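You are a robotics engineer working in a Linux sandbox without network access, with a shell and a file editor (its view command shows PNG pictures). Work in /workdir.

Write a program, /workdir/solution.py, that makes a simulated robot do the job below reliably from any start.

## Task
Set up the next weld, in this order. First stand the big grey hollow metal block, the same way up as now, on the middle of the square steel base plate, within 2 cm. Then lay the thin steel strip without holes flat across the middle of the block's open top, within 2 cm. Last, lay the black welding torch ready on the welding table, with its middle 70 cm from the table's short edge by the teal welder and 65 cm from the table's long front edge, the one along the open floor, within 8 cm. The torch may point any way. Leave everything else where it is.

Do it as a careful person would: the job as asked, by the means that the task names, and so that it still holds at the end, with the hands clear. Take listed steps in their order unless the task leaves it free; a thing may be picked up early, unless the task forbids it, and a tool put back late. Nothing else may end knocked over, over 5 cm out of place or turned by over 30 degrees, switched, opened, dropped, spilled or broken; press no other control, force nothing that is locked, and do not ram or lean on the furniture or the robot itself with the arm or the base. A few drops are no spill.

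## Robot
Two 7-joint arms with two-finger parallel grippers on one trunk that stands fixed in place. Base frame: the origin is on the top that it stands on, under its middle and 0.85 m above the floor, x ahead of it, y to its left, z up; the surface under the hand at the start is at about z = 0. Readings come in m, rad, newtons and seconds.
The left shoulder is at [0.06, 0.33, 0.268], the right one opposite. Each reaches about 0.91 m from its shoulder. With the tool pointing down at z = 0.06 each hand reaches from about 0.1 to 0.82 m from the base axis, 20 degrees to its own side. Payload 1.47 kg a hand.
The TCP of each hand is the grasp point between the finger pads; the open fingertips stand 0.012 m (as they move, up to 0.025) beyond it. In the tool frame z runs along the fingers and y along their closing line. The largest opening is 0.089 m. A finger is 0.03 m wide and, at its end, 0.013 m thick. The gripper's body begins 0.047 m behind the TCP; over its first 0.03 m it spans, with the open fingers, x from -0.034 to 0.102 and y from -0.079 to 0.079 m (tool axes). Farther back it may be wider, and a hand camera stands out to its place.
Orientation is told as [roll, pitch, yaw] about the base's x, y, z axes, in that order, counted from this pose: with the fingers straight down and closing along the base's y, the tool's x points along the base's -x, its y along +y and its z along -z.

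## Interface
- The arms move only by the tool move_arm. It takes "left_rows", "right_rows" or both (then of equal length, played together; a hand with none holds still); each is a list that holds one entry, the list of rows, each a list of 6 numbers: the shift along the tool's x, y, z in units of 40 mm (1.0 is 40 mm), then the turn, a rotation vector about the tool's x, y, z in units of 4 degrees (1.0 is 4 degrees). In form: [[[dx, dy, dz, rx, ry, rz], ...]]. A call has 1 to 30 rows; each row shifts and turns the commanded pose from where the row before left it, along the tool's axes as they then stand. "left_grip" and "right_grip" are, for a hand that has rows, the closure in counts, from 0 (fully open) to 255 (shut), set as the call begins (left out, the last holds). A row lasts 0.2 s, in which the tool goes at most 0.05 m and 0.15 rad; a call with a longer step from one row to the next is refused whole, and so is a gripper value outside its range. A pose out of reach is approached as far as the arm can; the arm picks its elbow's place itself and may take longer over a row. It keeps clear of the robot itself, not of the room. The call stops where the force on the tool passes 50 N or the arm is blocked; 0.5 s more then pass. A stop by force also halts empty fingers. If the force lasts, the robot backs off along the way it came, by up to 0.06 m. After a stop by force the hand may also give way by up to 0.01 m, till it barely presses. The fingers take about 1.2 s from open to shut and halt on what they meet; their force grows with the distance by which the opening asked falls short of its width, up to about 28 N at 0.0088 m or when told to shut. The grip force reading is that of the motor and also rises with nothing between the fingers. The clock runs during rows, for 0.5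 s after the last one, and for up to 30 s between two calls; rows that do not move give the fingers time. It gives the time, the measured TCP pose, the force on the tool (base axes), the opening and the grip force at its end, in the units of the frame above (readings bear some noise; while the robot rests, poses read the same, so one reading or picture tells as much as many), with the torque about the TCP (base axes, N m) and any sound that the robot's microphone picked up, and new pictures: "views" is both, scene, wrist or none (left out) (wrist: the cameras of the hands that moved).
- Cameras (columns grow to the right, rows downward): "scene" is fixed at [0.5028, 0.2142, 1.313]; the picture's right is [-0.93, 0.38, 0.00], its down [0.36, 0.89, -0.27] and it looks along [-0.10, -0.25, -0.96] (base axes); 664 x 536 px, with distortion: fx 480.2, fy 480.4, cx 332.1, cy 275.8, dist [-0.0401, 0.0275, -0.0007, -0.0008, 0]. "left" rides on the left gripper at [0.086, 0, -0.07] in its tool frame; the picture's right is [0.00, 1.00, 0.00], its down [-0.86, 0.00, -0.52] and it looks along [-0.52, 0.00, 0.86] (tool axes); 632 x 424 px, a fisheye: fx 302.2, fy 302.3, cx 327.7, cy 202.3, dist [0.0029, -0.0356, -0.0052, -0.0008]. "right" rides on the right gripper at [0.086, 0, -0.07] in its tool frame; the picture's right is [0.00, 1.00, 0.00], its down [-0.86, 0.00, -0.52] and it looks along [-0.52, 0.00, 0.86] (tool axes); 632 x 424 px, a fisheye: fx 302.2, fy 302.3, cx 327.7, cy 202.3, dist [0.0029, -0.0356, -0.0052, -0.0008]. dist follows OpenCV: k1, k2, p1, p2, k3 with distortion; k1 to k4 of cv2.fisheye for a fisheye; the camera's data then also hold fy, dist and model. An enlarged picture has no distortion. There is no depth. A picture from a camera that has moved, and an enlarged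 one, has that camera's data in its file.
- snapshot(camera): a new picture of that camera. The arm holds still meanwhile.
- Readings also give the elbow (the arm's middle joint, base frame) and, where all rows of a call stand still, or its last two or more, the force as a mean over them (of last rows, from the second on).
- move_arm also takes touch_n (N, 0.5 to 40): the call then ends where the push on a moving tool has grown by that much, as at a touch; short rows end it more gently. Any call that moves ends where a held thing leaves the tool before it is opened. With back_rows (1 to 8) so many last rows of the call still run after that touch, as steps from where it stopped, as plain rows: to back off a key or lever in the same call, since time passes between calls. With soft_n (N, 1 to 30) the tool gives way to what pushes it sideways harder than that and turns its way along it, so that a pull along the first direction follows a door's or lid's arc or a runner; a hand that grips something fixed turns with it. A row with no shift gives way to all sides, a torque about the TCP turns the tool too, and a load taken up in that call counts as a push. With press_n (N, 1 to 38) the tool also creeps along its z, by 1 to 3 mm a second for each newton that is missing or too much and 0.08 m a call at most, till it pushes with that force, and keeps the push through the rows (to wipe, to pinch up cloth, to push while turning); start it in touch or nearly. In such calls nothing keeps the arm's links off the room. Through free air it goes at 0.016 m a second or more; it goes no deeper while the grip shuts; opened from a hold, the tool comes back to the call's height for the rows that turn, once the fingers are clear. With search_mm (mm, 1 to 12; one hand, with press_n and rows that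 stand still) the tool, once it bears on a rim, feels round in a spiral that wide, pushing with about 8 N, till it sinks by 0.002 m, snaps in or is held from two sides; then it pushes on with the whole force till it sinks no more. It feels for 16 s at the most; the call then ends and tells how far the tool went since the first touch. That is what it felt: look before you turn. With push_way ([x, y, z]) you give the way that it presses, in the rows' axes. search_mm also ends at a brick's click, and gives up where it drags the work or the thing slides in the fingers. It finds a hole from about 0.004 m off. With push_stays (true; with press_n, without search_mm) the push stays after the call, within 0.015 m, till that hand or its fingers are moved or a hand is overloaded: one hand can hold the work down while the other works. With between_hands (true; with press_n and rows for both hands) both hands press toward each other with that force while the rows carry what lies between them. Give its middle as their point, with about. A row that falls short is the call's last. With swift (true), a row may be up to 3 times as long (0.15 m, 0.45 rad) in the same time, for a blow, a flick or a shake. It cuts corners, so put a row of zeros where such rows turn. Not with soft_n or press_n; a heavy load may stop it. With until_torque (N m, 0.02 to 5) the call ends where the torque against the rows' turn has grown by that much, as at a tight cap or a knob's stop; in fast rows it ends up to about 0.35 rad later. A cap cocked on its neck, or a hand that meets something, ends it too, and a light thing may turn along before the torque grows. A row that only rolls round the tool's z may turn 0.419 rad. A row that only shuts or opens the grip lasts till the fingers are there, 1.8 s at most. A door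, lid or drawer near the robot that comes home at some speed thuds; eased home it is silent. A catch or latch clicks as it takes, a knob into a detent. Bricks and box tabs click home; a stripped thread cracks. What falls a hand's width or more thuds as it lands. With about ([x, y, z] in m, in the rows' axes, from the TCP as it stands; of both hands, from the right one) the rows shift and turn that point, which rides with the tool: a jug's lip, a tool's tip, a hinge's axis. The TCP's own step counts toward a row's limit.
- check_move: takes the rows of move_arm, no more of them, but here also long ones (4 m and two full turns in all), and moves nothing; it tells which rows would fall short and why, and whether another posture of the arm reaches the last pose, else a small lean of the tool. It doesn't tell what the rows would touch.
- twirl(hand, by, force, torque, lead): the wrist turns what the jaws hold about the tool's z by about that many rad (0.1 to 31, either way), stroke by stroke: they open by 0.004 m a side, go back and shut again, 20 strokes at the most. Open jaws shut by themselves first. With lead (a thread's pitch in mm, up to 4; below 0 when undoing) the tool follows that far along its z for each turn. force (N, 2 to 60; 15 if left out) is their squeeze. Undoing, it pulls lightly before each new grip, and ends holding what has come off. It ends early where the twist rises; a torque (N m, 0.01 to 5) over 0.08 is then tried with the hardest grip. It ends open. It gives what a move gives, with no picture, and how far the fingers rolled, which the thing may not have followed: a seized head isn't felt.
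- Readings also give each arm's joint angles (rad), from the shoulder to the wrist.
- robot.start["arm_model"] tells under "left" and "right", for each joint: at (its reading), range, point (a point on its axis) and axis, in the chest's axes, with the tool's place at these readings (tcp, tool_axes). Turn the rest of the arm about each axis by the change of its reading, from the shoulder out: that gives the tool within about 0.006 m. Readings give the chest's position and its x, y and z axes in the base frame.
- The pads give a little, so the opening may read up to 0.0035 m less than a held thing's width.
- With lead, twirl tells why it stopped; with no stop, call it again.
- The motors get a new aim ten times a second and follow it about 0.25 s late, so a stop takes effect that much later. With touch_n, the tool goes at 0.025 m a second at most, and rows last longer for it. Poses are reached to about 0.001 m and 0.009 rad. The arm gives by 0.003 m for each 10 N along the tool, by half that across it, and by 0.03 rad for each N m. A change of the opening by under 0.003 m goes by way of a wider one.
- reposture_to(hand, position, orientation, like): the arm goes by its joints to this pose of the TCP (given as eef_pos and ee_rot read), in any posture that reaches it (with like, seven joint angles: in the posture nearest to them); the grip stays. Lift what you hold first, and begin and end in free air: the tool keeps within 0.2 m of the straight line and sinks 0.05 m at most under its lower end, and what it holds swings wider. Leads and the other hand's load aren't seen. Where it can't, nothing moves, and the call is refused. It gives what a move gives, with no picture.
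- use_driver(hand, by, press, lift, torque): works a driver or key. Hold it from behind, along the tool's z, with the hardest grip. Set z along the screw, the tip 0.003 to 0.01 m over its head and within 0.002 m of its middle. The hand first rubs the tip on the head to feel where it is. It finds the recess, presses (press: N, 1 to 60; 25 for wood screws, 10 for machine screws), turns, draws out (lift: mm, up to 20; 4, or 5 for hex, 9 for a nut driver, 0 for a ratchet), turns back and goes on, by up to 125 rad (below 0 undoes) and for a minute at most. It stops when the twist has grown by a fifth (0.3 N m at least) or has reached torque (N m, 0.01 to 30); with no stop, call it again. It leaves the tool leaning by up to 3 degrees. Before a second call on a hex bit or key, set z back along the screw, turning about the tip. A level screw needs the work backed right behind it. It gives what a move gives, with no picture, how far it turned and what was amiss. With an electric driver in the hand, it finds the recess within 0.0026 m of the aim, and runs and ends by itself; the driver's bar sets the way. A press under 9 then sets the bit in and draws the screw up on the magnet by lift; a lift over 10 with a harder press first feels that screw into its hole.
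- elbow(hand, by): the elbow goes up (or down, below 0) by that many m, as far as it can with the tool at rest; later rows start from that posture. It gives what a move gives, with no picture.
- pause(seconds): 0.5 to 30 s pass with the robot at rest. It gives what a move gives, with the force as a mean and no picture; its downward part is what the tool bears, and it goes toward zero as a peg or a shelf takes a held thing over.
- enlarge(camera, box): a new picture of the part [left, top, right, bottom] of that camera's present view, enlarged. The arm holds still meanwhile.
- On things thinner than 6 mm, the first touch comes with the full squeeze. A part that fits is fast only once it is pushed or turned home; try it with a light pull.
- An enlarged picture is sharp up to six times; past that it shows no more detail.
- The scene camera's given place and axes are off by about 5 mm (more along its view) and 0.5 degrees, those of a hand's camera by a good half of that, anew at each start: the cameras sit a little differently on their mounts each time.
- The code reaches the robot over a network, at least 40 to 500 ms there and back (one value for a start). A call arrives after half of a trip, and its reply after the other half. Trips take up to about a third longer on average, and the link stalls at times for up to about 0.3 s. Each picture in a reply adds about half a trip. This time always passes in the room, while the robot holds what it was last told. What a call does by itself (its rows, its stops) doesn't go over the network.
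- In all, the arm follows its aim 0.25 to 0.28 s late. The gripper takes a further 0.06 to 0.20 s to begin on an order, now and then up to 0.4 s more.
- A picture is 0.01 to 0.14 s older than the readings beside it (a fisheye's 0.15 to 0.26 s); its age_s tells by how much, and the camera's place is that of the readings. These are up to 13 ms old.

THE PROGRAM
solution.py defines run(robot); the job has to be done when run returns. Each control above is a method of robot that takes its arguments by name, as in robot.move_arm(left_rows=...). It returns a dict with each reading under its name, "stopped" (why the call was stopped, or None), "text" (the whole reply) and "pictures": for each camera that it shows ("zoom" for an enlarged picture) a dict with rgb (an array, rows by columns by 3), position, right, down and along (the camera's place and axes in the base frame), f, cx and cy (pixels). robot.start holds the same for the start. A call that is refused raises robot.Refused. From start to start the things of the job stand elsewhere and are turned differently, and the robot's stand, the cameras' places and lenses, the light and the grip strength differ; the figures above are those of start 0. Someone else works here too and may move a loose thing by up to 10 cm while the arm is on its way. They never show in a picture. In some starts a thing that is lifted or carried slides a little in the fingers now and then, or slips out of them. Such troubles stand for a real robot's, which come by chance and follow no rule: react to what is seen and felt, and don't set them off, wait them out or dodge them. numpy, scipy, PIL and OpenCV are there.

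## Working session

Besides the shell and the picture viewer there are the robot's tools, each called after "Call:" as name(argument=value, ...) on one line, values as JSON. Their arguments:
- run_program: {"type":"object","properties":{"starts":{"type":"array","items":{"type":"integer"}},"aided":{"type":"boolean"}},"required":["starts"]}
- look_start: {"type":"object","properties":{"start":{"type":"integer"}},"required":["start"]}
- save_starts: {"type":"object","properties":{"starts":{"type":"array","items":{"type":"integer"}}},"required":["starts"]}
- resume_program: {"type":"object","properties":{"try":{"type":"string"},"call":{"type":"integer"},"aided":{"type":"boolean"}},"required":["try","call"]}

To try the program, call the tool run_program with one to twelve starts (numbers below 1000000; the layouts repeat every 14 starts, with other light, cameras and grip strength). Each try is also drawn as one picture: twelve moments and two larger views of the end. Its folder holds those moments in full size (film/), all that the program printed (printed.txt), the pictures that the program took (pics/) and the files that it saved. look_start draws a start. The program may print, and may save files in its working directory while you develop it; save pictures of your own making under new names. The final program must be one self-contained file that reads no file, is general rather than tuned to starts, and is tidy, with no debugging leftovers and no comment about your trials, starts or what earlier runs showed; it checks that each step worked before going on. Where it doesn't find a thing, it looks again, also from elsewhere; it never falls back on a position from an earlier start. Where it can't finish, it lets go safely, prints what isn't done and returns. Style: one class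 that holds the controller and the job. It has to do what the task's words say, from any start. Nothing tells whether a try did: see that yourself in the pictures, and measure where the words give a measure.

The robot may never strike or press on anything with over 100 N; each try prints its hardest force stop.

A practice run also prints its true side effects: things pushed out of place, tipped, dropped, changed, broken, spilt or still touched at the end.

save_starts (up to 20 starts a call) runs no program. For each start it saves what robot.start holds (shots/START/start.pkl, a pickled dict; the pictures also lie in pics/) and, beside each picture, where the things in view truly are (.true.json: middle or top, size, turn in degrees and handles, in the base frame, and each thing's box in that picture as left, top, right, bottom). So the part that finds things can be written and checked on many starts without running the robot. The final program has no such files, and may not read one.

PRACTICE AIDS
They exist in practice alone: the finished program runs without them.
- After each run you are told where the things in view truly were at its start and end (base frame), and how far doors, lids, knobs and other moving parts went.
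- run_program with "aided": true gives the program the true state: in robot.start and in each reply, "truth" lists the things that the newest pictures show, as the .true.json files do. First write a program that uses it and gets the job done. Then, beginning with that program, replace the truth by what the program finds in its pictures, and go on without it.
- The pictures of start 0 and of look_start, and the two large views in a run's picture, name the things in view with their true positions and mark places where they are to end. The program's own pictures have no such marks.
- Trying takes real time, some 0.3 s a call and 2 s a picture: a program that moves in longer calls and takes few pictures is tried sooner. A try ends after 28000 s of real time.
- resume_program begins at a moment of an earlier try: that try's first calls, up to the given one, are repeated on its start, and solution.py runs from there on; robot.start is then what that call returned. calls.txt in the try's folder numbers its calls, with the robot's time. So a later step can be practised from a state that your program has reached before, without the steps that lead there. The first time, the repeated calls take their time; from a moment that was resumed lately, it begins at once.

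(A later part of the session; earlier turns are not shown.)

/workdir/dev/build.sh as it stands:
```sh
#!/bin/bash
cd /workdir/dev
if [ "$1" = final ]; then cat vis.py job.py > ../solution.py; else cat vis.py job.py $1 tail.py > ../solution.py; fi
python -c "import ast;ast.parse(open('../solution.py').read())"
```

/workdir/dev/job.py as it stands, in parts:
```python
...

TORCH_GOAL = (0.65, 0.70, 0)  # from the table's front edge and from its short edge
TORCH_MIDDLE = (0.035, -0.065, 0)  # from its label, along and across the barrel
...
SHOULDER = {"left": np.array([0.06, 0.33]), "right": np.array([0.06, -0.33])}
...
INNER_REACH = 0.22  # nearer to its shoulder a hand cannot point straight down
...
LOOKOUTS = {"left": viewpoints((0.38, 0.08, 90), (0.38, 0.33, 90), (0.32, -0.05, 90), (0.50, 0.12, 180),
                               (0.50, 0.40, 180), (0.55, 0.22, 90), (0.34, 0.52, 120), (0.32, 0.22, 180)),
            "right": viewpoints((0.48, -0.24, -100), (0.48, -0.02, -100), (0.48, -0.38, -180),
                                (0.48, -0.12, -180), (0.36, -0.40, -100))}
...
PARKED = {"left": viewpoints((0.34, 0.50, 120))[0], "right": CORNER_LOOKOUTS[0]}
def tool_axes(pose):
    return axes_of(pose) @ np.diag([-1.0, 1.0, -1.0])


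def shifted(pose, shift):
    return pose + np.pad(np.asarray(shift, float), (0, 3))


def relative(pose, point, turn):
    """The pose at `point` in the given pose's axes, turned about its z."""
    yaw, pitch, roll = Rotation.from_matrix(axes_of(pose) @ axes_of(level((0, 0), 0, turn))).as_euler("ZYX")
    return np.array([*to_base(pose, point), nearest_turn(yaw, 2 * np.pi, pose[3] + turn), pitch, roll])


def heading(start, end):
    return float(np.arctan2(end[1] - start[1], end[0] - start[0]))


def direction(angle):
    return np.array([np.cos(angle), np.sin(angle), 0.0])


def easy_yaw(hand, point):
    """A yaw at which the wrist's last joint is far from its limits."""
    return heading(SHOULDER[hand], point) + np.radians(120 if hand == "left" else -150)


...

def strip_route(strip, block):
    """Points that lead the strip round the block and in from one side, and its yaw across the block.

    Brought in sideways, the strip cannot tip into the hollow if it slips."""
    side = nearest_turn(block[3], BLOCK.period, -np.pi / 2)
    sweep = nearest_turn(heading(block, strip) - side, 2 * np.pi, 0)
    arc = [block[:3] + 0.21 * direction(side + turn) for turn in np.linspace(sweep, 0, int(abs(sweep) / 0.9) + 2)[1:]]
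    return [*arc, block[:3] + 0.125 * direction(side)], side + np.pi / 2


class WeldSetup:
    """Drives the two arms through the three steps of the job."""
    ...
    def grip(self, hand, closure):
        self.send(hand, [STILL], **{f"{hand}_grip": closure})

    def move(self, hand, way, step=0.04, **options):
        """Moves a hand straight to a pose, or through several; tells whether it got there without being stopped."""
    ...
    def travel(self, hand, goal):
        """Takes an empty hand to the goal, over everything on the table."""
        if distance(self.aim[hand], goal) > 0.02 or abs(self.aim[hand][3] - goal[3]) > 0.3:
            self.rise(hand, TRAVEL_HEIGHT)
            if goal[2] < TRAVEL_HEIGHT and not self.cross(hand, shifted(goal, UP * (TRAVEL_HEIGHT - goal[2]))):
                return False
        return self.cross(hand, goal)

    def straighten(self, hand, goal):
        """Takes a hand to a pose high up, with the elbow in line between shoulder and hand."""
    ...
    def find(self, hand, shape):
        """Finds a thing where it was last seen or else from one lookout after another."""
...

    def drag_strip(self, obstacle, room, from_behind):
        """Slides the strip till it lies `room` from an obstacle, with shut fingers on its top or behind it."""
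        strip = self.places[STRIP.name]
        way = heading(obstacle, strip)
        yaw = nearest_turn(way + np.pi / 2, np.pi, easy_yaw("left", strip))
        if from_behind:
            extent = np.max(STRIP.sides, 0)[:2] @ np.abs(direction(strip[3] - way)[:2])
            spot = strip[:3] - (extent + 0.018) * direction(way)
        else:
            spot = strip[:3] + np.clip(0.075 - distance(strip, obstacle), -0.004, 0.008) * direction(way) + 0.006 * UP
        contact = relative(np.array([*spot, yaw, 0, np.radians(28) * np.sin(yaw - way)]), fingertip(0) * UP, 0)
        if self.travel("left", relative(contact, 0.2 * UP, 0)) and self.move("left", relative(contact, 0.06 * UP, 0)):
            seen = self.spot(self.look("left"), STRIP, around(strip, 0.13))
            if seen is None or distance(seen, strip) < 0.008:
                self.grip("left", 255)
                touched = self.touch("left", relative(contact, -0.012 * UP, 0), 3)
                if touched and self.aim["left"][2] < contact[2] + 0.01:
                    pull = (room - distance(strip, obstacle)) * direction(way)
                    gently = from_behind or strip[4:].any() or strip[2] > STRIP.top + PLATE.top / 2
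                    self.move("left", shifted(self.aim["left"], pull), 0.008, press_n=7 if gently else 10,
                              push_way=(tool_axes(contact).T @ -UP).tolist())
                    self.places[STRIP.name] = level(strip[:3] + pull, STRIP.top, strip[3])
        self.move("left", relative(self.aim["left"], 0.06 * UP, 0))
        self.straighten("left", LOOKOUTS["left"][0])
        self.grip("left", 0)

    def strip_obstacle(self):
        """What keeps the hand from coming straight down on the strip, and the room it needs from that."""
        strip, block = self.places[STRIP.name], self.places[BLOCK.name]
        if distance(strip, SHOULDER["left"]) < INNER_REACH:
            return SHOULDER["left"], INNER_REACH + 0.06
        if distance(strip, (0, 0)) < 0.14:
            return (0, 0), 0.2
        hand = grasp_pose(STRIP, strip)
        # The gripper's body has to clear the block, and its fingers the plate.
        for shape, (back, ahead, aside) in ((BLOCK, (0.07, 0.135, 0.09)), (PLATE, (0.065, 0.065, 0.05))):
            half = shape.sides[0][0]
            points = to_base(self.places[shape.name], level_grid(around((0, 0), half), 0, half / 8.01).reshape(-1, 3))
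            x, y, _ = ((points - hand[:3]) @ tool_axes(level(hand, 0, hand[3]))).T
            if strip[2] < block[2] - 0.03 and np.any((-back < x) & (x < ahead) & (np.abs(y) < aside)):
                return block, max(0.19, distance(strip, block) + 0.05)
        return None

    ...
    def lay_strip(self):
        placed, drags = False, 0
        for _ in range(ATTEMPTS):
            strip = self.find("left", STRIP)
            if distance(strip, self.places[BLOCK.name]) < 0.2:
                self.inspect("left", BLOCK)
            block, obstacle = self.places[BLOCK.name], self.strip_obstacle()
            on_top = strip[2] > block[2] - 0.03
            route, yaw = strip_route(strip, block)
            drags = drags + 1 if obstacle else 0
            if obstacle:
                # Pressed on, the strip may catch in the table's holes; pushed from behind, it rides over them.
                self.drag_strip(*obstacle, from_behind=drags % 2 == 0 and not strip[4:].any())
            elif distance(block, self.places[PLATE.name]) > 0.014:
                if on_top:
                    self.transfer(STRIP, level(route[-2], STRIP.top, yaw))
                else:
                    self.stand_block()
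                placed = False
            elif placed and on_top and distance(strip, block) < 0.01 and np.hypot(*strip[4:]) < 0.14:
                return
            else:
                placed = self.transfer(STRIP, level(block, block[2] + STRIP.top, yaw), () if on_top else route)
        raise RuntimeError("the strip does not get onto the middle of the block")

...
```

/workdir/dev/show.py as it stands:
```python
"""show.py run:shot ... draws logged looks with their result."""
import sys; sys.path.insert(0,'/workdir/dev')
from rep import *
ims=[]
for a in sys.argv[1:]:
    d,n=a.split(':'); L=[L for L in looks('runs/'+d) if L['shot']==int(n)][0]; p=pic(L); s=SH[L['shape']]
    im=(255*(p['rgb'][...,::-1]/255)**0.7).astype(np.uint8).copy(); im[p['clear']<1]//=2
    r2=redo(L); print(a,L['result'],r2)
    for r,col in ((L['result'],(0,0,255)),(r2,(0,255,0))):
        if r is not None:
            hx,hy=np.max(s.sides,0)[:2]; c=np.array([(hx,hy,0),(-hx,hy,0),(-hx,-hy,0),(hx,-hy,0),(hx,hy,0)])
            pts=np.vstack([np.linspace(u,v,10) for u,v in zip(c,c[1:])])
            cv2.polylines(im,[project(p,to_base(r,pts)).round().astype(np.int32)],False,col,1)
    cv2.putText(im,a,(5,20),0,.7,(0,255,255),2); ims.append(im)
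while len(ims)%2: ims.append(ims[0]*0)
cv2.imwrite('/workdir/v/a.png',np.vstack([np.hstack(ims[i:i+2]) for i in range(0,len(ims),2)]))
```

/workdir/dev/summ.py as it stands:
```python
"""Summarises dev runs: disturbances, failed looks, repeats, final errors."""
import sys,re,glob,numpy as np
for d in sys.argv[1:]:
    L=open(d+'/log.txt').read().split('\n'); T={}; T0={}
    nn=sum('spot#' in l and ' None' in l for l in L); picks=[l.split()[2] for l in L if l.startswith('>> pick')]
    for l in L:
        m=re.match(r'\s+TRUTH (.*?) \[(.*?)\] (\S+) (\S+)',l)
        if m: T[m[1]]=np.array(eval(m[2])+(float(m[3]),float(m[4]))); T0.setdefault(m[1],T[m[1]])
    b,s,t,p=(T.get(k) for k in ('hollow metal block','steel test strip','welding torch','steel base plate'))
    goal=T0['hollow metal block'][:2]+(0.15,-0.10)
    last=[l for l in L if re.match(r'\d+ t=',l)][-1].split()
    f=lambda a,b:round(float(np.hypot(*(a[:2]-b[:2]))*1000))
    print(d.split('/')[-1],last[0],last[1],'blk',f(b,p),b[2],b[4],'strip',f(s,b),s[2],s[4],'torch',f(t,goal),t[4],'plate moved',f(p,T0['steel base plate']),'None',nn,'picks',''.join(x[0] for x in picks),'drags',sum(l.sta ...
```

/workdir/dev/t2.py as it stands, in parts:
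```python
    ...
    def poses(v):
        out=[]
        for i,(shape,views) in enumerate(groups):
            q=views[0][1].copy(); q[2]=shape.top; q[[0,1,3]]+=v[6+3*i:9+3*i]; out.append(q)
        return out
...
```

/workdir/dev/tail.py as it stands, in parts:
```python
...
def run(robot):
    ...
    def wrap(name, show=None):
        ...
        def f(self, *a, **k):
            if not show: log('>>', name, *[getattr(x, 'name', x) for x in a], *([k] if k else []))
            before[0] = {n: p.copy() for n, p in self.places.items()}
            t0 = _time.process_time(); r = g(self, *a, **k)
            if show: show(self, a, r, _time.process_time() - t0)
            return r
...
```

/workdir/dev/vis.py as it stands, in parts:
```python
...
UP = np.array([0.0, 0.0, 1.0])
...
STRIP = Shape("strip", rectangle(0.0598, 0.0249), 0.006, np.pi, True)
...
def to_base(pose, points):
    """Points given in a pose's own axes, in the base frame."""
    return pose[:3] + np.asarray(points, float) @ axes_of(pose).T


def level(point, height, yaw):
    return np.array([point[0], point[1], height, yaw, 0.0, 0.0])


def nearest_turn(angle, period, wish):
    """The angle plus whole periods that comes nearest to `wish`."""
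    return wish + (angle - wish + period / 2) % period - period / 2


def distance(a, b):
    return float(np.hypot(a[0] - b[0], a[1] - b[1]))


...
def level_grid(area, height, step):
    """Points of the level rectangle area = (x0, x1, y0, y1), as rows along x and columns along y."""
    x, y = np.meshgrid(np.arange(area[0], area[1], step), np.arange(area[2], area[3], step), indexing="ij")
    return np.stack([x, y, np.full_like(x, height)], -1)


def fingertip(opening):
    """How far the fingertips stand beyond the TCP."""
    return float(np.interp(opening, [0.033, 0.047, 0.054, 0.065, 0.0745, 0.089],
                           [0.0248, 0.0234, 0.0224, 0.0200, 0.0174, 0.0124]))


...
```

```bash
cd /workdir; for p in 47:88 51:86 52:79; do grep -B3 -A1 "^${p#*:} t=" runs/018_start${p%:*}/log.txt | sed 's/ q \[[^]]*\]//; s/ T \[[^]]*\]//' | cut -c1-170; done; python dev/rep.py runs/018_start49 runs/018_start46 | cut -c1-200; python dev/show.py 018_start49:13 014_start35:21
```

```text
      TRUTH steel test strip [0.526, 0.087, 0.003] -6.0 0
87 t=164.4 l 5  [0.5229, 0.0879, 0.0722] [  0.    0.  173.5] F [-0.04, -0.08, -2.09] w 0.0499 
      TRUTH steel test strip [0.525, 0.088, 0.052] -6.0 0
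88 t=166.1 l 10  [0.5472, 0.1679, 0.1503] [  -0.4    0.5 -179.6] F [0.6, 2.9, -0.5] w 0.0104 row 6: the held thing left the tool
      TRUTH steel test strip [0.548, 0.152, 0.003] 1.0 0
      TRUTH steel test strip [0.201, 0.084, 0.003] -90.0 0
85 t=153.8 l 5  [0.2, 0.0857, 0.0729] [-0.1  0.  90.1] F [-0.11, 0.39, -2.34] w 0.0499 
      TRUTH steel test strip [0.2, 0.084, 0.053] -90.0 0
86 t=158.5 l 24  [0.5482, 0.3158, 0.1495] [  -0.2    0.  -179.4] F [0.4, 3.5, -0.3] w 0.0073 row 21: the held thing left the tool heard: thud
      TRUTH steel test strip [0.547, 0.303, 0.009] -10.0 10
      TRUTH steel test strip [0.342, 0.332, 0.003] -90.0 0
78 t=183.1 l 5  [0.3419, 0.332, 0.0721] [ 0.   0.  89.6] F [-0.48, 0.09, -2.48] w 0.0501 
      TRUTH steel test strip [0.342, 0.333, 0.052] -90.0 0
79 t=188.6 l 28  [0.5475, 0.208, 0.1388] [   0.     0.7 -179.7] F [0.6, 2.3, 2.1] w 0.0 row 23: the held thing left the tool
      TRUTH steel test strip [0.478, 0.156, 0.003] -1.0 0
018_start49 7 base plate truth ([0.594, 0.392, 0.004], 0) area [ 0.05  0.8  -0.25  0.7 ] redo None
018_start46 5 block truth ([0.345, 0.027, 0.048], 0) area [0.35 0.4  0.05 0.1 ] redo None
     from last [ 0.3733  0.0816  0.1089 -0.0258 -0.0285 -0.0829] 0.29 1.0 0.25
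018_start49:13 [0.3243 0.4349 0.0181 1.5697 0.     0.    ] [0.3243 0.4349 0.0181 1.5697 0.     0.    ]
014_start35:21 [0.326  0.4326 0.0188 1.5619 0.     0.    ] [0.326  0.4326 0.0188 1.5619 0.     0.    ]
```

View /workdir/v/a.png

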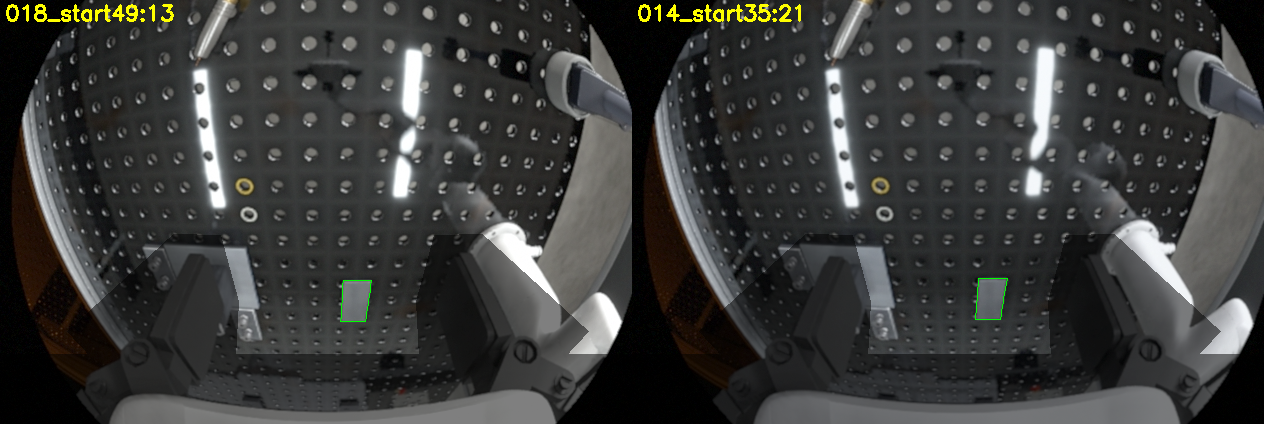

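```bash
cd /workdir; cat > dev/x_reach.py <<'E'

def run(robot):
    np.set_printoptions(precision=3, suppress=True, linewidth=200)
    w = WeldSetup(robot)
    w.straighten("right", PARKED["right"]); w.straighten("left", LOOKOUTS["left"][0])
    def rows(poses):
        out=[]
        for a,b in zip(poses,poses[1:]):
            out.append([*(tool_axes(a).T @ (b - a)[:3] / 0.04), *(Rotation.from_matrix(tool_axes(a).T @ tool_axes(b)).as_rotvec() / np.radians(4))])
        return np.array(out).tolist()
    first=True
    for bearing in (-60,-30,0,30,60):
        way=np.radians(bearing)
        w.straighten('left', level(SHOULDER['left']+0.3*direction(way)[:2],0.26,way+np.pi/2))
        for lean in (28,38,48):
            res=[]
            for r in (0.04,0.06,0.08,0.10,0.12,0.14):
                spot=np.array([*(SHOULDER['left']+r*direction(way)[:2]),0.012]); yaw=way+np.pi/2
                contact = relative(np.array([*spot, yaw, 0, np.radians(lean) * np.sin(yaw - way)]), fingertip(0) * UP, 0)
                t=robot.check_move(left_rows=[rows([w.aim['left'],relative(contact,0.2*UP,0),relative(contact,0.06*UP,0),contact,shifted(contact,(0.28-r)*direction(way))])])['text']
                if first: print(t[:400]); first=False
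                res.append(t.split('\n')[0][:70])
            open('reach.txt','a').write(f'{bearing} {lean} '+' | '.join(res)+'\n')
E
cat dev/vis.py dev/job.py dev/x_reach.py > solution.py
```

```text
(no output)
```

Call:
run_program(starts=[10], aided=true)

```text
start 10: the program ran to its end; ended at 25 s after 97 calls; force stops 0; side effects: none; picture: runs/019_start10/film.png
truly, at the start (base frame, m): hollow metal block middle [0.37, 0.08, 0.048], turned -90.0 degrees; base plate top top [0.544, 0.342, 0.008], turned -90.0 degrees; steel test strip middle [0.199, 0.331, 0.003], turned -90.0 degrees; welding torch middle [0.499, -0.283, 0.027], turned -30.0 degrees; welding table tool side top [0.52, -0.34, 0.0], turned -90.0 degrees; gas nozzle middle [0.463, -0.078, 0.027], turned -30.0 degrees; steel base plate middle [0.544, 0.342, 0.004], turned -90.0 degrees; torch trigger middle [0.389, -0.385, 0.053], slid to -0.0 (shut 0.0, open 0.003); knurled fixture pin middle [0.5, 0.45, 0.009], turned -19.0 degrees; knurled fixture pin middle [0.65, 0.3, 0.009], turned 55.0 degrees; flat fixture stop middle [0.65, 0.328, 0.006], turned -90.0 degrees; flat fixture stop middle [0.5, 0.478, 0.006], turned -90.0 degrees; knurled fixture pin middle [0.65, 0.35, 0.009], turned -16.0 degrees; knurled fixture pin middle [0.5, 0.5, 0.009], turned -90.0 degrees; knurled fixture pin middle [0.6, 0.45, 0.009], turned 18.0 degrees; anti-spatter spray bottle trigger middle [0.835, -0.261, 0.18], turned to -0.0 degrees (shut 0.0, open 20.0)
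truly, at the end (base frame, m): hollow metal block middle [0.37, 0.08, 0.048], turned -90.0 degrees; base plate top top [0.544, 0.342, 0.008], turned -90.0 degrees; steel test strip middle [0.199, 0.331, 0.003], turned -90.0 degrees; welding torch middle [0.499, -0.283, 0.027], turned -30.0 degrees; welding table tool side top [0.52, -0.34, 0.0], turned -90.0 degrees; torch trigger middle [0.389, -0.385, 0.053], slid to -0.0 (shut 0.0, open 0.003); knurled fixture pin middle [0.5, 0.5, 0.009], turned -90.0 degrees; flat fixture stop middle [0.5, 0.478, 0.006], turned -90.0 degrees; knurled fixture pin middle [0.5, 0.45, 0.009], turned -19.0 degrees; voltage dial middle [0.388, -0.965, 0.075], turned to 80.0 degrees (shut 0.0, open 240.0)
truly, parts that move: torch trigger slides from 0 (shut) to 3 (open) mm: -0 at the start, -0 to -0 on the way, -0 at the end; anti-spatter spray bottle trigger turns from 0 (shut) to 20 (open) degrees: -0 at the start, -0 to -0 on the way, -0 at the end; voltage dial turns from 0 (shut) to 240 (open) degrees: 80 at the start, 80 to 80 on the way, 80 at the end
left hand would fall short: row 2, 3, 4 (row 2: the arm would meet the robot's body; short by 0.082 m and 0.0 rad; another posture of the arm reaches the last pose)
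```

```bash
cd /workdir; cat runs/019_start10/reach.txt | sed 's/row /r/g; s/would fall short/short/g' | cut -c1-420
```

```text
-60 28 left hand short: r2, 3, 4 (r2: the arm would meet the | left hand short: r2, 3, 4 (r2: the arm would meet the | left hand short: r3, 4 (r3: the arm would meet the ro | left hand short: r3 (r3: the arm would meet the robot | every ris in reach | every ris in reach
-60 38 left hand short: r2, 3, 4 (r2: the arm would meet the | left hand short: r2, 3, 4 (r2: the arm would meet the | left hand short: r3 (r3: the arm would meet the robot | left hand short: r3 (r3: the arm would meet the robot | every ris in reach | every ris in reach
-60 48 left hand short: r2, 3, 4 (r2: the arm would meet the | left hand short: r3, 4 (r3: the arm would meet the ro | left hand short: r3 (r3: the arm would meet the robot | left hand short: r3 (r3: the arm would meet the robot | every ris in reach | every ris in reach
-30 28 left hand short: r2, 3, 4 (r2: the arm would meet the | left hand short: r2, 3, 4 (r2: the arm would meet the | left hand short: r2, 3, 4 (r2: the arm would meet the | left hand short: r3 (r3: the arm would meet the robot | left hand short: r3 (r3: the arm would meet the robot | every ris in reach
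-30 38 left hand short: r2, 3, 4 (r2: the arm would meet the | left hand short: r2, 3, 4 (r2: the arm would meet the | left hand short: r3, 4 (r3: the arm would meet the ro | left hand short: r3 (r3: the arm would meet the robot | every ris in reach | every ris in reach
-30 48 left hand short: r2, 3, 4 (r2: the arm would meet the | left hand short: r3, 4 (r3: the arm would meet the ro | left hand short: r3 (r3: the arm would meet the robot | left hand short: r3 (r3: the arm would meet the robot | every ris in reach | every ris in reach
0 28 left hand short: r2, 3, 4 (r2: the arm would meet the | left hand short: r2, 3, 4 (r2: the arm would meet the | left hand short: r2, 3, 4 (r2: the arm would meet the | left hand short: r3 (r3: the arm would meet the robot | left hand short: r3 (r3: the arm would meet the robot | every ris in reach
0 38 left hand short: r2, 3, 4 (r2: the arm would meet the | left hand short: r2, 3, 4 (r2: the arm would meet the | left hand short: r3, 4 (r3: the arm would meet the ro | left hand short: r3 (r3: the arm would meet the robot | every ris in reach | every ris in reach
0 48 left hand short: r2, 3, 4 (r2: the arm would meet the | left hand short: r3, 4 (r3: the arm would meet the ro | left hand short: r3 (r3: the arm would meet the robot | left hand short: r3 (r3: the arm would meet the robot | every ris in reach | every ris in reach
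30 28 left hand short: r2, 3, 4 (r2: the arm would meet the | left hand short: r2, 3, 4 (r2: the arm would meet the | left hand short: r2, 3, 4 (r2: the arm would meet the | left hand short: r3 (r3: the arm would meet the robot | left hand short: r3 (r3: the arm would meet the robot | every ris in reach
30 38 left hand short: r2, 3, 4 (r2: the arm would meet the | left hand short: r2, 3, 4 (r2: the arm would meet the | left hand short: r3, 4 (r3: the arm would meet the ro | left hand short: r3 (r3: the arm would meet the robot | every ris in reach | every ris in reach
30 48 left hand short: r2, 3, 4 (r2: the arm would meet the | left hand short: r3, 4 (r3: the arm would meet the ro | left hand short: r3 (r3: the arm would meet the robot | left hand short: r3 (r3: the arm would meet the robot | every ris in reach | every ris in reach
60 28 left hand short: r2, 3, 4 (r2: the arm would meet the | left hand short: r2, 3, 4 (r2: the arm would meet the | left hand short: r2, 3, 4 (r2: the arm would meet the | left hand short: r3 (r3: the arm would meet the robot | every ris in reach | every ris in reach
60 38 left hand short: r2, 3, 4 (r2: the arm would meet the | left hand short: r2, 3, 4 (r2: the arm would meet the | left hand short: r3 (r3: the arm would meet the robot | left hand short: r3 (r3: the arm would meet the robot | every ris in reach | every ris in reach
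60 48 left hand short: r2, 3, 4 (r2: the arm would meet the | left hand short: r3, 4 (r3: the arm would meet the ro | left hand short: r3 (r3: the arm would meet the robot | left hand short: r3 (r3: the arm would meet the robot | every ris in reach | every ris in reach
```

```bash
cd /workdir; cp dev/job.py dev/job_v3.py; python - <<'E'
j=open('dev/job.py').read()
def rep(a,b):
    global j
    assert j.count(a)==1,a
    j=j.replace(a,b)
a=j.index('    def drag_strip'); b=j.index('        if self.travel("left", relative(contact, 0.2 * UP, 0))')
j=j[:a]+'''    def drag_strip(self, obstacle, from_behind):
        """Slides the strip clear of an obstacle, with shut fingers on its top or behind it."""
        strip = self.places[STRIP.name]
        contact, way = drag_pose(strip, obstacle, from_behind)
'''+j[b:]
rep('''pull = (room - distance(strip, obstacle)) * direction(way)''','''pull = (obstacle.room - distance(strip, obstacle.point)) * direction(way)''')
rep('''self.aim["left"][2] < contact[2] + 0.01:''','''self.aim["left"][2] < contact[2] + 0.012:''')
rep('''        """What keeps the hand from coming straight down on the strip, and the room it needs from that."""''','''        """What keeps the hand from coming straight down on the strip, if anything."""''')
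rep('return SHOULDER["left"], INNER_REACH + 0.06','return Obstacle(SHOULDER["left"], 0.143, INNER_REACH + 0.06)')
rep('return (0, 0), 0.2','return Obstacle((0, 0), 0.143, 0.2)')
rep('return block, max(0.19, distance(strip, block) + 0.05)','return Obstacle(block, 0.08, max(0.19, distance(strip, block) + 0.05))')
rep('self.drag_strip(*obstacle, from_behind','self.drag_strip(obstacle, from_behind')
rep('''TORCH_GOAL =''','''# Something in the hand's way. near: how near to its point leaning fingers get with ease.
# room: how far from it the strip has to lie to be taken from straight above.
Obstacle = namedtuple("Obstacle", "point near room")

TORCH_GOAL =''')
rep('''def strip_route(''','''def drag_pose(strip, obstacle, from_behind):
    """The left hand's pose for sliding the strip, leaning away from an obstacle, and the heading of the pull."""
    way = heading(obstacle.point, strip)
    if from_behind:
        extent = np.max(STRIP.sides, 0)[:2] @ np.abs(direction(strip[3] - way)[:2])
        spot = strip[:3] * (1, 1, 0) - (extent + 0.012) * direction(way)
    else:
        tops = to_base(strip, level_grid((-0.048, 0.05, -0.016, 0.018), 0, 0.004).reshape(-1, 3))
        spot = min(tops, key=lambda top: distance(top, strip) + 5 * max(0, obstacle.near - distance(top, obstacle.point)))
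        way = heading(obstacle.point, spot)
    lean = np.radians(28 if distance(spot, obstacle.point) > obstacle.near - 0.004 else 42)
    yaw = nearest_turn(way + np.pi / 2, np.pi, easy_yaw("left", strip))
    side = np.sin(yaw - way)
    return relative(np.array([*spot, yaw, 0, side * lean]), (0, side * 0.007, fingertip(0)), 0), way


def strip_route(''')
open('dev/job.py','w').write(j)
t=open('dev/tail.py').read()
t=t.replace("*[getattr(x, 'name', x) for x in a], *([k]","*[getattr(x, 'name', x) for x in a], *([k]")
open('dev/tail.py','w').write(t)
E
cat > dev/extra_shove.py <<'E'


# ---- shove the strip to awkward places first (development)
import os as _os
_rng = np.random.default_rng(int.from_bytes(_os.urandom(4), 'little'))
_lay = WeldSetup.lay_strip
def _shoved(self):
    strip = self.find('left', STRIP)
    point = SHOULDER['left'] if distance(strip, SHOULDER['left']) < 0.22 else np.zeros(2)
    r = _rng.uniform(0.09, 0.115)
    way = heading(point, strip); yaw = nearest_turn(way + np.pi / 2, np.pi, easy_yaw('left', strip)); side = np.sin(yaw - way)
    extent = np.max(STRIP.sides, 0)[:2] @ np.abs(direction(strip[3] - way)[:2])
    spot = strip[:3] * (1, 1, 0) + (extent + 0.03) * direction(way) + 0.001 * UP
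    c = relative(np.array([*spot, yaw, 0, side * np.radians(28)]), (0, side * 0.007, fingertip(0)), 0)
    self.travel('left', relative(c, 0.2 * UP, 0)); self.grip('left', 255); self.move('left', c)
    self.move('left', shifted(c, -(distance(strip, point) - r + 0.025) * direction(way)), 0.008)
    self.move('left', relative(self.aim['left'], 0.06 * UP, 0)); self.straighten('left', LOOKOUTS['left'][0]); self.grip('left', 0)
    print('SHOVED to', round(r, 3))
    _lay(self)
WeldSetup.lay_strip = _shoved
WeldSetup.lay_torch = lambda self: None
E
dev/build.sh extra_shove.py
```

```text
(no output)
```

Call:
run_program(starts=[10,11,4,8,9], aided=true)

```text
start 10: the program ran to its end; ended at 225 s after 109 calls; force stops 0; side effects: none; picture: runs/020_start10/film.png
truly, at the start (base frame, m): hollow metal block middle [0.37, 0.08, 0.048], turned -90.0 degrees; base plate top top [0.544, 0.342, 0.008], turned -90.0 degrees; steel test strip middle [0.199, 0.331, 0.003], turned -90.0 degrees; welding torch middle [0.499, -0.283, 0.027], turned -30.0 degrees; welding table tool side top [0.52, -0.34, 0.0], turned -90.0 degrees; gas nozzle middle [0.463, -0.078, 0.027], turned -30.0 degrees; steel base plate middle [0.544, 0.342, 0.004], turned -90.0 degrees; torch trigger middle [0.389, -0.385, 0.053], slid to -0.0 (shut 0.0, open 0.003); knurled fixture pin middle [0.5, 0.45, 0.009], turned -19.0 degrees; knurled fixture pin middle [0.65, 0.3, 0.009], turned 55.0 degrees; flat fixture stop middle [0.65, 0.328, 0.006], turned -90.0 degrees; flat fixture stop middle [0.5, 0.478, 0.006], turned -90.0 degrees; knurled fixture pin middle [0.65, 0.35, 0.009], turned -16.0 degrees; knurled fixture pin middle [0.5, 0.5, 0.009], turned -90.0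 degrees; knurled fixture pin middle [0.6, 0.45, 0.009], turned 18.0 degrees; anti-spatter spray bottle trigger middle [0.835, -0.261, 0.18], turned to -0.0 degrees (shut 0.0, open 20.0)
truly, at the end (base frame, m): hollow metal block middle [0.545, 0.341, 0.056], turned -89.0 degrees; base plate top top [0.544, 0.342, 0.008], turned -90.0 degrees; steel test strip middle [0.546, 0.34, 0.108], turned 1.0 degrees; welding torch middle [0.499, -0.283, 0.027], turned -30.0 degrees; welding table tool side top [0.52, -0.34, 0.0], turned -90.0 degrees; knurled fixture pin middle [0.5, 0.5, 0.009], turned -90.0 degrees; knurled fixture pin middle [0.5, 0.45, 0.009], turned -19.0 degrees; flat fixture stop middle [0.5, 0.478, 0.006], turned -90.0 degrees; torch trigger middle [0.389, -0.385, 0.053], slid to -0.0 (shut 0.0, open 0.003); knurled fixture pin middle [0.6, 0.5, 0.009], turned -53.0 degrees; knurled fixture pin middle [0.6, 0.45, 0.009], turned 18.0 degrees; steel base plate middle [0.544, 0.342, 0.004], turned -90.0 degrees; flat fixture stop middle [0.6, 0.478, 0.006], turned -90.0 degrees; voltage dial middle [0.388, -0.965, 0.075], turned to 80.0 degrees (shut 0.0, open 240.0)
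truly, parts that move: torch trigger slides from 0 (shut) to 3 (open) mm: -0 at the start, -0 to -0 on the way, -0 at the end; anti-spatter spray bottle trigger turns from 0 (shut) to 20 (open) degrees: -0 at the start, -0 to -0 on the way, -0 at the end; voltage dial turns from 0 (shut) to 240 (open) degrees: 80 at the start, 80 to 80 on the way, 80 at the end
Done: stand the block on the base plate.
SHOVED to 0.09
Done: lay the strip across the block.
Done: lay the torch ready.

start 11: the program ran to its end; ended at 312 s after 143 calls; force stops 0; side effects: none; picture: runs/020_start11/film.png
truly, at the start (base frame, m): hollow metal block middle [0.37, 0.08, 0.048], turned -90.0 degrees; base plate top top [0.544, 0.342, 0.008], turned -90.0 degrees; steel test strip middle [0.224, 0.355, 0.003], turned -90.0 degrees; welding torch middle [0.499, -0.283, 0.027], turned -30.0 degrees; welding table tool side top [0.52, -0.34, 0.0], turned -90.0 degrees; gas nozzle middle [0.463, -0.078, 0.027], turned -30.0 degrees; steel base plate middle [0.544, 0.342, 0.004], turned -90.0 degrees; knurled fixture pin middle [0.5, 0.45, 0.009], turned -19.0 degrees; flat fixture stop middle [0.5, 0.478, 0.006], turned -90.0 degrees; knurled fixture pin middle [0.65, 0.3, 0.009], turned 55.0 degrees; torch trigger middle [0.389, -0.385, 0.053], slid to -0.0 (shut 0.0, open 0.003); knurled fixture pin middle [0.5, 0.5, 0.009], turned -90.0 degrees; flat fixture stop middle [0.65, 0.328, 0.006], turned -90.0 degrees; knurled fixture pin middle [0.65, 0.35, 0.009], turned -16.0 degrees; knurled fixture pin middle [0.6, 0.45, 0.009], turned 18.0 degrees; flat fixture stop middle [0.6, 0.478, 0.006], turned -90.0 degrees
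truly, at the end (base frame, m): hollow metal block middle [0.545, 0.342, 0.056], turned -90.0 degrees; base plate top top [0.544, 0.342, 0.008], turned -90.0 degrees; steel test strip middle [0.545, 0.343, 0.108], turned 0.0 degrees; welding torch middle [0.499, -0.283, 0.027], turned -30.0 degrees; welding table tool side top [0.52, -0.34, 0.0], turned -90.0 degrees; knurled fixture pin middle [0.5, 0.5, 0.009], turned -90.0 degrees; knurled fixture pin middle [0.5, 0.45, 0.009], turned -19.0 degrees; flat fixture stop middle [0.5, 0.478, 0.006], turned -90.0 degrees; torch trigger middle [0.389, -0.385, 0.053], slid to -0.0 (shut 0.0, open 0.003); knurled fixture pin middle [0.6, 0.5, 0.009], turned -53.0 degrees; knurled fixture pin middle [0.6, 0.45, 0.009], turned 18.0 degrees; steel base plate middle [0.544, 0.342, 0.004], turned -90.0 degrees; flat fixture stop middle [0.6, 0.478, 0.006], turned -90.0 degrees; voltage dial middle [0.388, -0.965, 0.075], turned to 80.0 degrees (shut 0.0, open 240.0)
truly, parts that move: torch trigger slides from 0 (shut) to 3 (open) mm: -0 at the start, -0 to -0 on the way, -0 at the end; voltage dial turns from 0 (shut) to 240 (open) degrees: 80 at the start, 80 to 80 on the way, 80 at the end
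Done: stand the block on the base plate.
SHOVED to 0.105
Done: lay the strip across the block.
Done: lay the torch ready.

start 4: the program ran to its end; ended at 194 s after 79 calls; force stops 0; side effects: none; picture: runs/020_start4/film.png
truly, at the start (base frame, m): hollow metal block middle [0.37, 0.08, 0.048], turned -90.0 degrees; base plate top top [0.544, 0.342, 0.008], turned -90.0 degrees; steel test strip middle [0.206, 0.219, 0.003], turned -90.0 degrees; welding torch middle [0.499, -0.283, 0.027], turned -30.0 degrees; welding table tool side top [0.52, -0.34, 0.0], turned -90.0 degrees; gas nozzle middle [0.463, -0.078, 0.027], turned -30.0 degrees; torch trigger middle [0.389, -0.385, 0.053], slid to -0.0 (shut 0.0, open 0.003); steel base plate middle [0.544, 0.342, 0.004], turned -90.0 degrees; knurled fixture pin middle [0.5, 0.45, 0.009], turned -19.0 degrees; knurled fixture pin middle [0.65, 0.3, 0.009], turned 55.0 degrees; flat fixture stop middle [0.65, 0.327, 0.006], turned -90.0 degrees; knurled fixture pin middle [0.65, 0.35, 0.009], turned -16.0 degrees; flat fixture stop middle [0.5, 0.477, 0.006], turned -90.0 degrees; knurled fixture pin middle [0.5, 0.5, 0.009], turned -90.0 degrees; knurled fixture pin middle [0.6, 0.45, 0.009], turned 18.0 degrees
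truly, at the end (base frame, m): hollow metal block middle [0.544, 0.343, 0.056], turned -90.0 degrees; base plate top top [0.544, 0.342, 0.008], turned -90.0 degrees; steel test strip middle [0.544, 0.341, 0.108], turned 0.0 degrees; welding torch middle [0.499, -0.283, 0.027], turned -30.0 degrees; welding table tool side top [0.52, -0.34, 0.0], turned -90.0 degrees; knurled fixture pin middle [0.5, 0.5, 0.009], turned -90.0 degrees; knurled fixture pin middle [0.5, 0.45, 0.009], turned -19.0 degrees; flat fixture stop middle [0.5, 0.477, 0.006], turned -90.0 degrees; torch trigger middle [0.389, -0.385, 0.053], slid to -0.0 (shut 0.0, open 0.003); knurled fixture pin middle [0.6, 0.5, 0.009], turned -53.0 degrees; knurled fixture pin middle [0.6, 0.45, 0.009], turned 18.0 degrees; flat fixture stop middle [0.6, 0.477, 0.006], turned -90.0 degrees; steel base plate middle [0.544, 0.342, 0.004], turned -90.0 degrees; voltage dial middle [0.388, -0.965, 0.075], turned to 80.0 degrees (shut 0.0, open 240.0)
truly, parts that move: torch trigger slides from 0 (shut) to 3 (open) mm: -0 at the start, -0 to -0 on the way, -0 at the end; voltage dial turns from 0 (shut) to 240 (open) degrees: 80 at the start, 80 to 80 on the way, 80 at the end
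Done: stand the block on the base plate.
SHOVED to 0.097
Done: lay the strip across the block.
Done: lay the torch ready.

start 8: the program ran to its end; ended at 210 s after 100 calls; force stops 0; side effects: none; picture: runs/020_start8/film.png
truly, at the start (base frame, m): hollow metal block middle [0.37, 0.03, 0.048], turned -90.0 degrees; base plate top top [0.544, 0.292, 0.008], turned -90.0 degrees; steel test strip middle [0.178, 0.027, 0.003], turned -90.0 degrees; welding torch middle [0.499, -0.333, 0.027], turned -30.0 degrees; welding table tool side top [0.52, -0.39, 0.0], turned -90.0 degrees; gas nozzle middle [0.463, -0.128, 0.027], turned -30.0 degrees; torch trigger middle [0.389, -0.435, 0.053], slid to -0.0 (shut 0.0, open 0.003); steel base plate middle [0.544, 0.292, 0.004], turned -90.0 degrees; knurled fixture pin middle [0.5, 0.4, 0.009], turned -19.0 degrees; knurled fixture pin middle [0.65, 0.25, 0.009], turned 55.0 degrees; flat fixture stop middle [0.5, 0.427, 0.006], turned -90.0 degrees; flat fixture stop middle [0.65, 0.277, 0.006], turned -90.0 degrees; knurled fixture pin middle [0.65, 0.3, 0.009], turned -16.0 degrees
truly, at the end (base frame, m): hollow metal block middle [0.546, 0.293, 0.056], turned -90.0 degrees; base plate top top [0.544, 0.292, 0.008], turned -90.0 degrees; steel test strip middle [0.548, 0.292, 0.108], turned 0.0 degrees; welding torch middle [0.499, -0.333, 0.027], turned -30.0 degrees; welding table tool side top [0.52, -0.39, 0.0], turned -90.0 degrees; knurled fixture pin middle [0.5, 0.45, 0.009], turned -90.0 degrees; torch trigger middle [0.389, -0.435, 0.053], slid to -0.0 (shut 0.0, open 0.003); flat fixture stop middle [0.5, 0.427, 0.006], turned -90.0 degrees; knurled fixture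 pin middle [0.5, 0.4, 0.009], turned -19.0 degrees; knurled fixture pin middle [0.6, 0.45, 0.009], turned -53.0 degrees; flat fixture stop middle [0.6, 0.427, 0.006], turned -90.0 degrees; knurled fixture pin middle [0.6, 0.4, 0.009], turned 18.0 degrees; steel base plate middle [0.544, 0.292, 0.004], turned -90.0 degrees
truly, parts that move: torch trigger slides from 0 (shut) to 3 (open) mm: -0 at the start, -0 to -0 on the way, -0 at the end
Done: stand the block on the base plate.
SHOVED to 0.097
Done: lay the strip across the block.
Done: lay the torch ready.

start 9: the program ran to its end; ended at 240 s after 121 calls; force stops 0; side effects: none; picture: runs/020_start9/film.png
truly, at the start (base frame, m): hollow metal block middle [0.37, 0.13, 0.048], turned -90.0 degrees; base plate top top [0.544, 0.392, 0.008], turned -90.0 degrees; steel test strip middle [0.2, 0.084, 0.003], turned -90.0 degrees; welding torch middle [0.499, -0.233, 0.027], turned -30.0 degrees; welding table tool side top [0.52, -0.29, 0.0], turned -90.0 degrees; gas nozzle middle [0.463, -0.028, 0.027], turned -30.0 degrees; torch trigger middle [0.389, -0.335, 0.053], slid to -0.0 (shut 0.0, open 0.003); steel base plate middle [0.544, 0.392, 0.004], turned -90.0 degrees; anti-spatter spray bottle trigger middle [0.835, -0.211, 0.18], turned to -0.0 degrees (shut 0.0, open 20.0); knurled fixture pin middle [0.5, 0.5, 0.009], turned -19.0 degrees; flat fixture stop middle [0.5, 0.528, 0.006], turned -90.0 degrees; knurled fixture pin middle [0.65, 0.35, 0.009], turned 55.0 degrees; knurled fixture pin middle [0.5, 0.55, 0.009], turned -90.0 degrees; flat fixture stop middle [0.65, 0.378, 0.006], turned -90.0 degrees; knurled fixture pin middle [0.65, 0.4, 0.009],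 turned -16.0 degrees
truly, at the end (base frame, m): hollow metal block middle [0.545, 0.393, 0.056], turned -90.0 degrees; base plate top top [0.544, 0.392, 0.008], turned -90.0 degrees; steel test strip middle [0.544, 0.393, 0.108], turned 0.0 degrees; welding torch middle [0.499, -0.233, 0.027], turned -30.0 degrees; welding table tool side top [0.52, -0.29, 0.0], turned -90.0 degrees; knurled fixture pin middle [0.5, 0.5, 0.009], turned -19.0 degrees; knurled fixture pin middle [0.5, 0.55, 0.009], turned -90.0 degrees; flat fixture stop middle [0.5, 0.528, 0.006], turned -90.0 degrees; steel base plate middle [0.544, 0.392, 0.004], turned -90.0 degrees; knurled fixture pin middle [0.6, 0.5, 0.009], turned 18.0 degrees; knurled fixture pin middle [0.6, 0.55, 0.009], turned -53.0 degrees; flat fixture stop middle [0.6, 0.528, 0.006], turned -90.0 degrees; voltage dial middle [0.388, -0.915, 0.075], turned to 80.0 degrees (shut 0.0, open 240.0); torch trigger middle [0.389, -0.335, 0.053], slid to -0.0 (shut 0.0, open 0.003); knurled fixture pin middle [0.65, 0.4, 0.009], turned -16.0 degrees
truly, parts that move: torch trigger slides from 0 (shut) to 3 (open) mm: -0 at the start, -0 to -0 on the way, -0 at the end; anti-spatter spray bottle trigger turns from 0 (shut) to 20 (open) degrees: -0 at the start, -0 to -0 on the way, -0 at the end; voltage dial turns from 0 (shut) to 240 (open) degrees: 80 at the start, 80 to 80 on the way, 80 at the end
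Done: stand the block on the base plate.
SHOVED to 0.091
Done: lay the strip across the block.
Done: lay the torch ready.
```

```bash
cd /workdir; python dev/summ.py runs/020_*; python dev/ev.py runs/020_* | cut -c1-200 | awk '!/PICK block/' | uniq -c -w 30
```

```text
020_start10 109 t=225.3 blk 1 0.056 0.0 strip 1 0.108 0.0 torch 264 90.0 plate moved 0 None 0 picks bbss drags 1 3
020_start11 143 t=311.6 blk 1 0.056 0.0 strip 1 0.108 0.0 torch 264 90.0 plate moved 0 None 1 picks bbbsss drags 2 3
020_start4 79 t=193.8 blk 1 0.056 0.0 strip 2 0.108 0.0 torch 264 90.0 plate moved 0 None 0 picks bs drags 1 3
020_start8 100 t=209.6 blk 2 0.056 0.0 strip 2 0.108 0.0 torch 264 90.0 plate moved 0 None 1 picks bsss drags 1 3
020_start9 121 t=240.3 blk 1 0.056 0.0 strip 1 0.108 0.0 torch 264 90.0 plate moved 0 None 1 picks bbbs drags 1 3
      1 020_start10 
      1   DRAG(0.161,0.362,0.003 y-111 t0) 
      1   PICK strip(0.318,0.442,0.003 y-111 t0) [85 row 30: the held thing left the tool] abort 
      1   PICK strip(0.547,0.176,0.003 y-4 t0) lower
      1 020_start11 
      1   DRAG(0.177,0.344,0.003 y-83 t0) 
      1   PICK strip(0.32,0.42,0.003 y-83 t0) [95 row 18: the held thing left the tool] abort 
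      1   DRAG(0.368,0.257,0.003 y-5 t0) 
      1   PICK strip(0.326,0.235,0.003 y-5 t0) [121 row 9: the held thing left the tool] abort 
      1   PICK strip(0.517,0.136,0.003 y6 t0) lower
      1 020_start4 
      1   DRAG(0.16,0.258,0.003 y-104 t0) 
      1   PICK strip(0.284,0.165,0.003 y-104 t0) lower
      1 020_start8 
      1   DRAG(0.109,0.011,0.003 y-81 t0) 
      1   PICK strip(0.194,-0.012,0.003 y-80 t0) [71 row 11: the held thing left the tool] abort 
      1   PICK strip(0.433,0.059,0.003 y-27 t0) None:#20st 
      1   PICK strip(0.397,0.119,0.003 y-27 t0) lower
      1 020_start9 None:#5bl 
      1   DRAG(0.1,0.041,0.003 y-87 t0) 
      1   PICK strip(0.134,0.064,0.003 y-87 t0) lower
```

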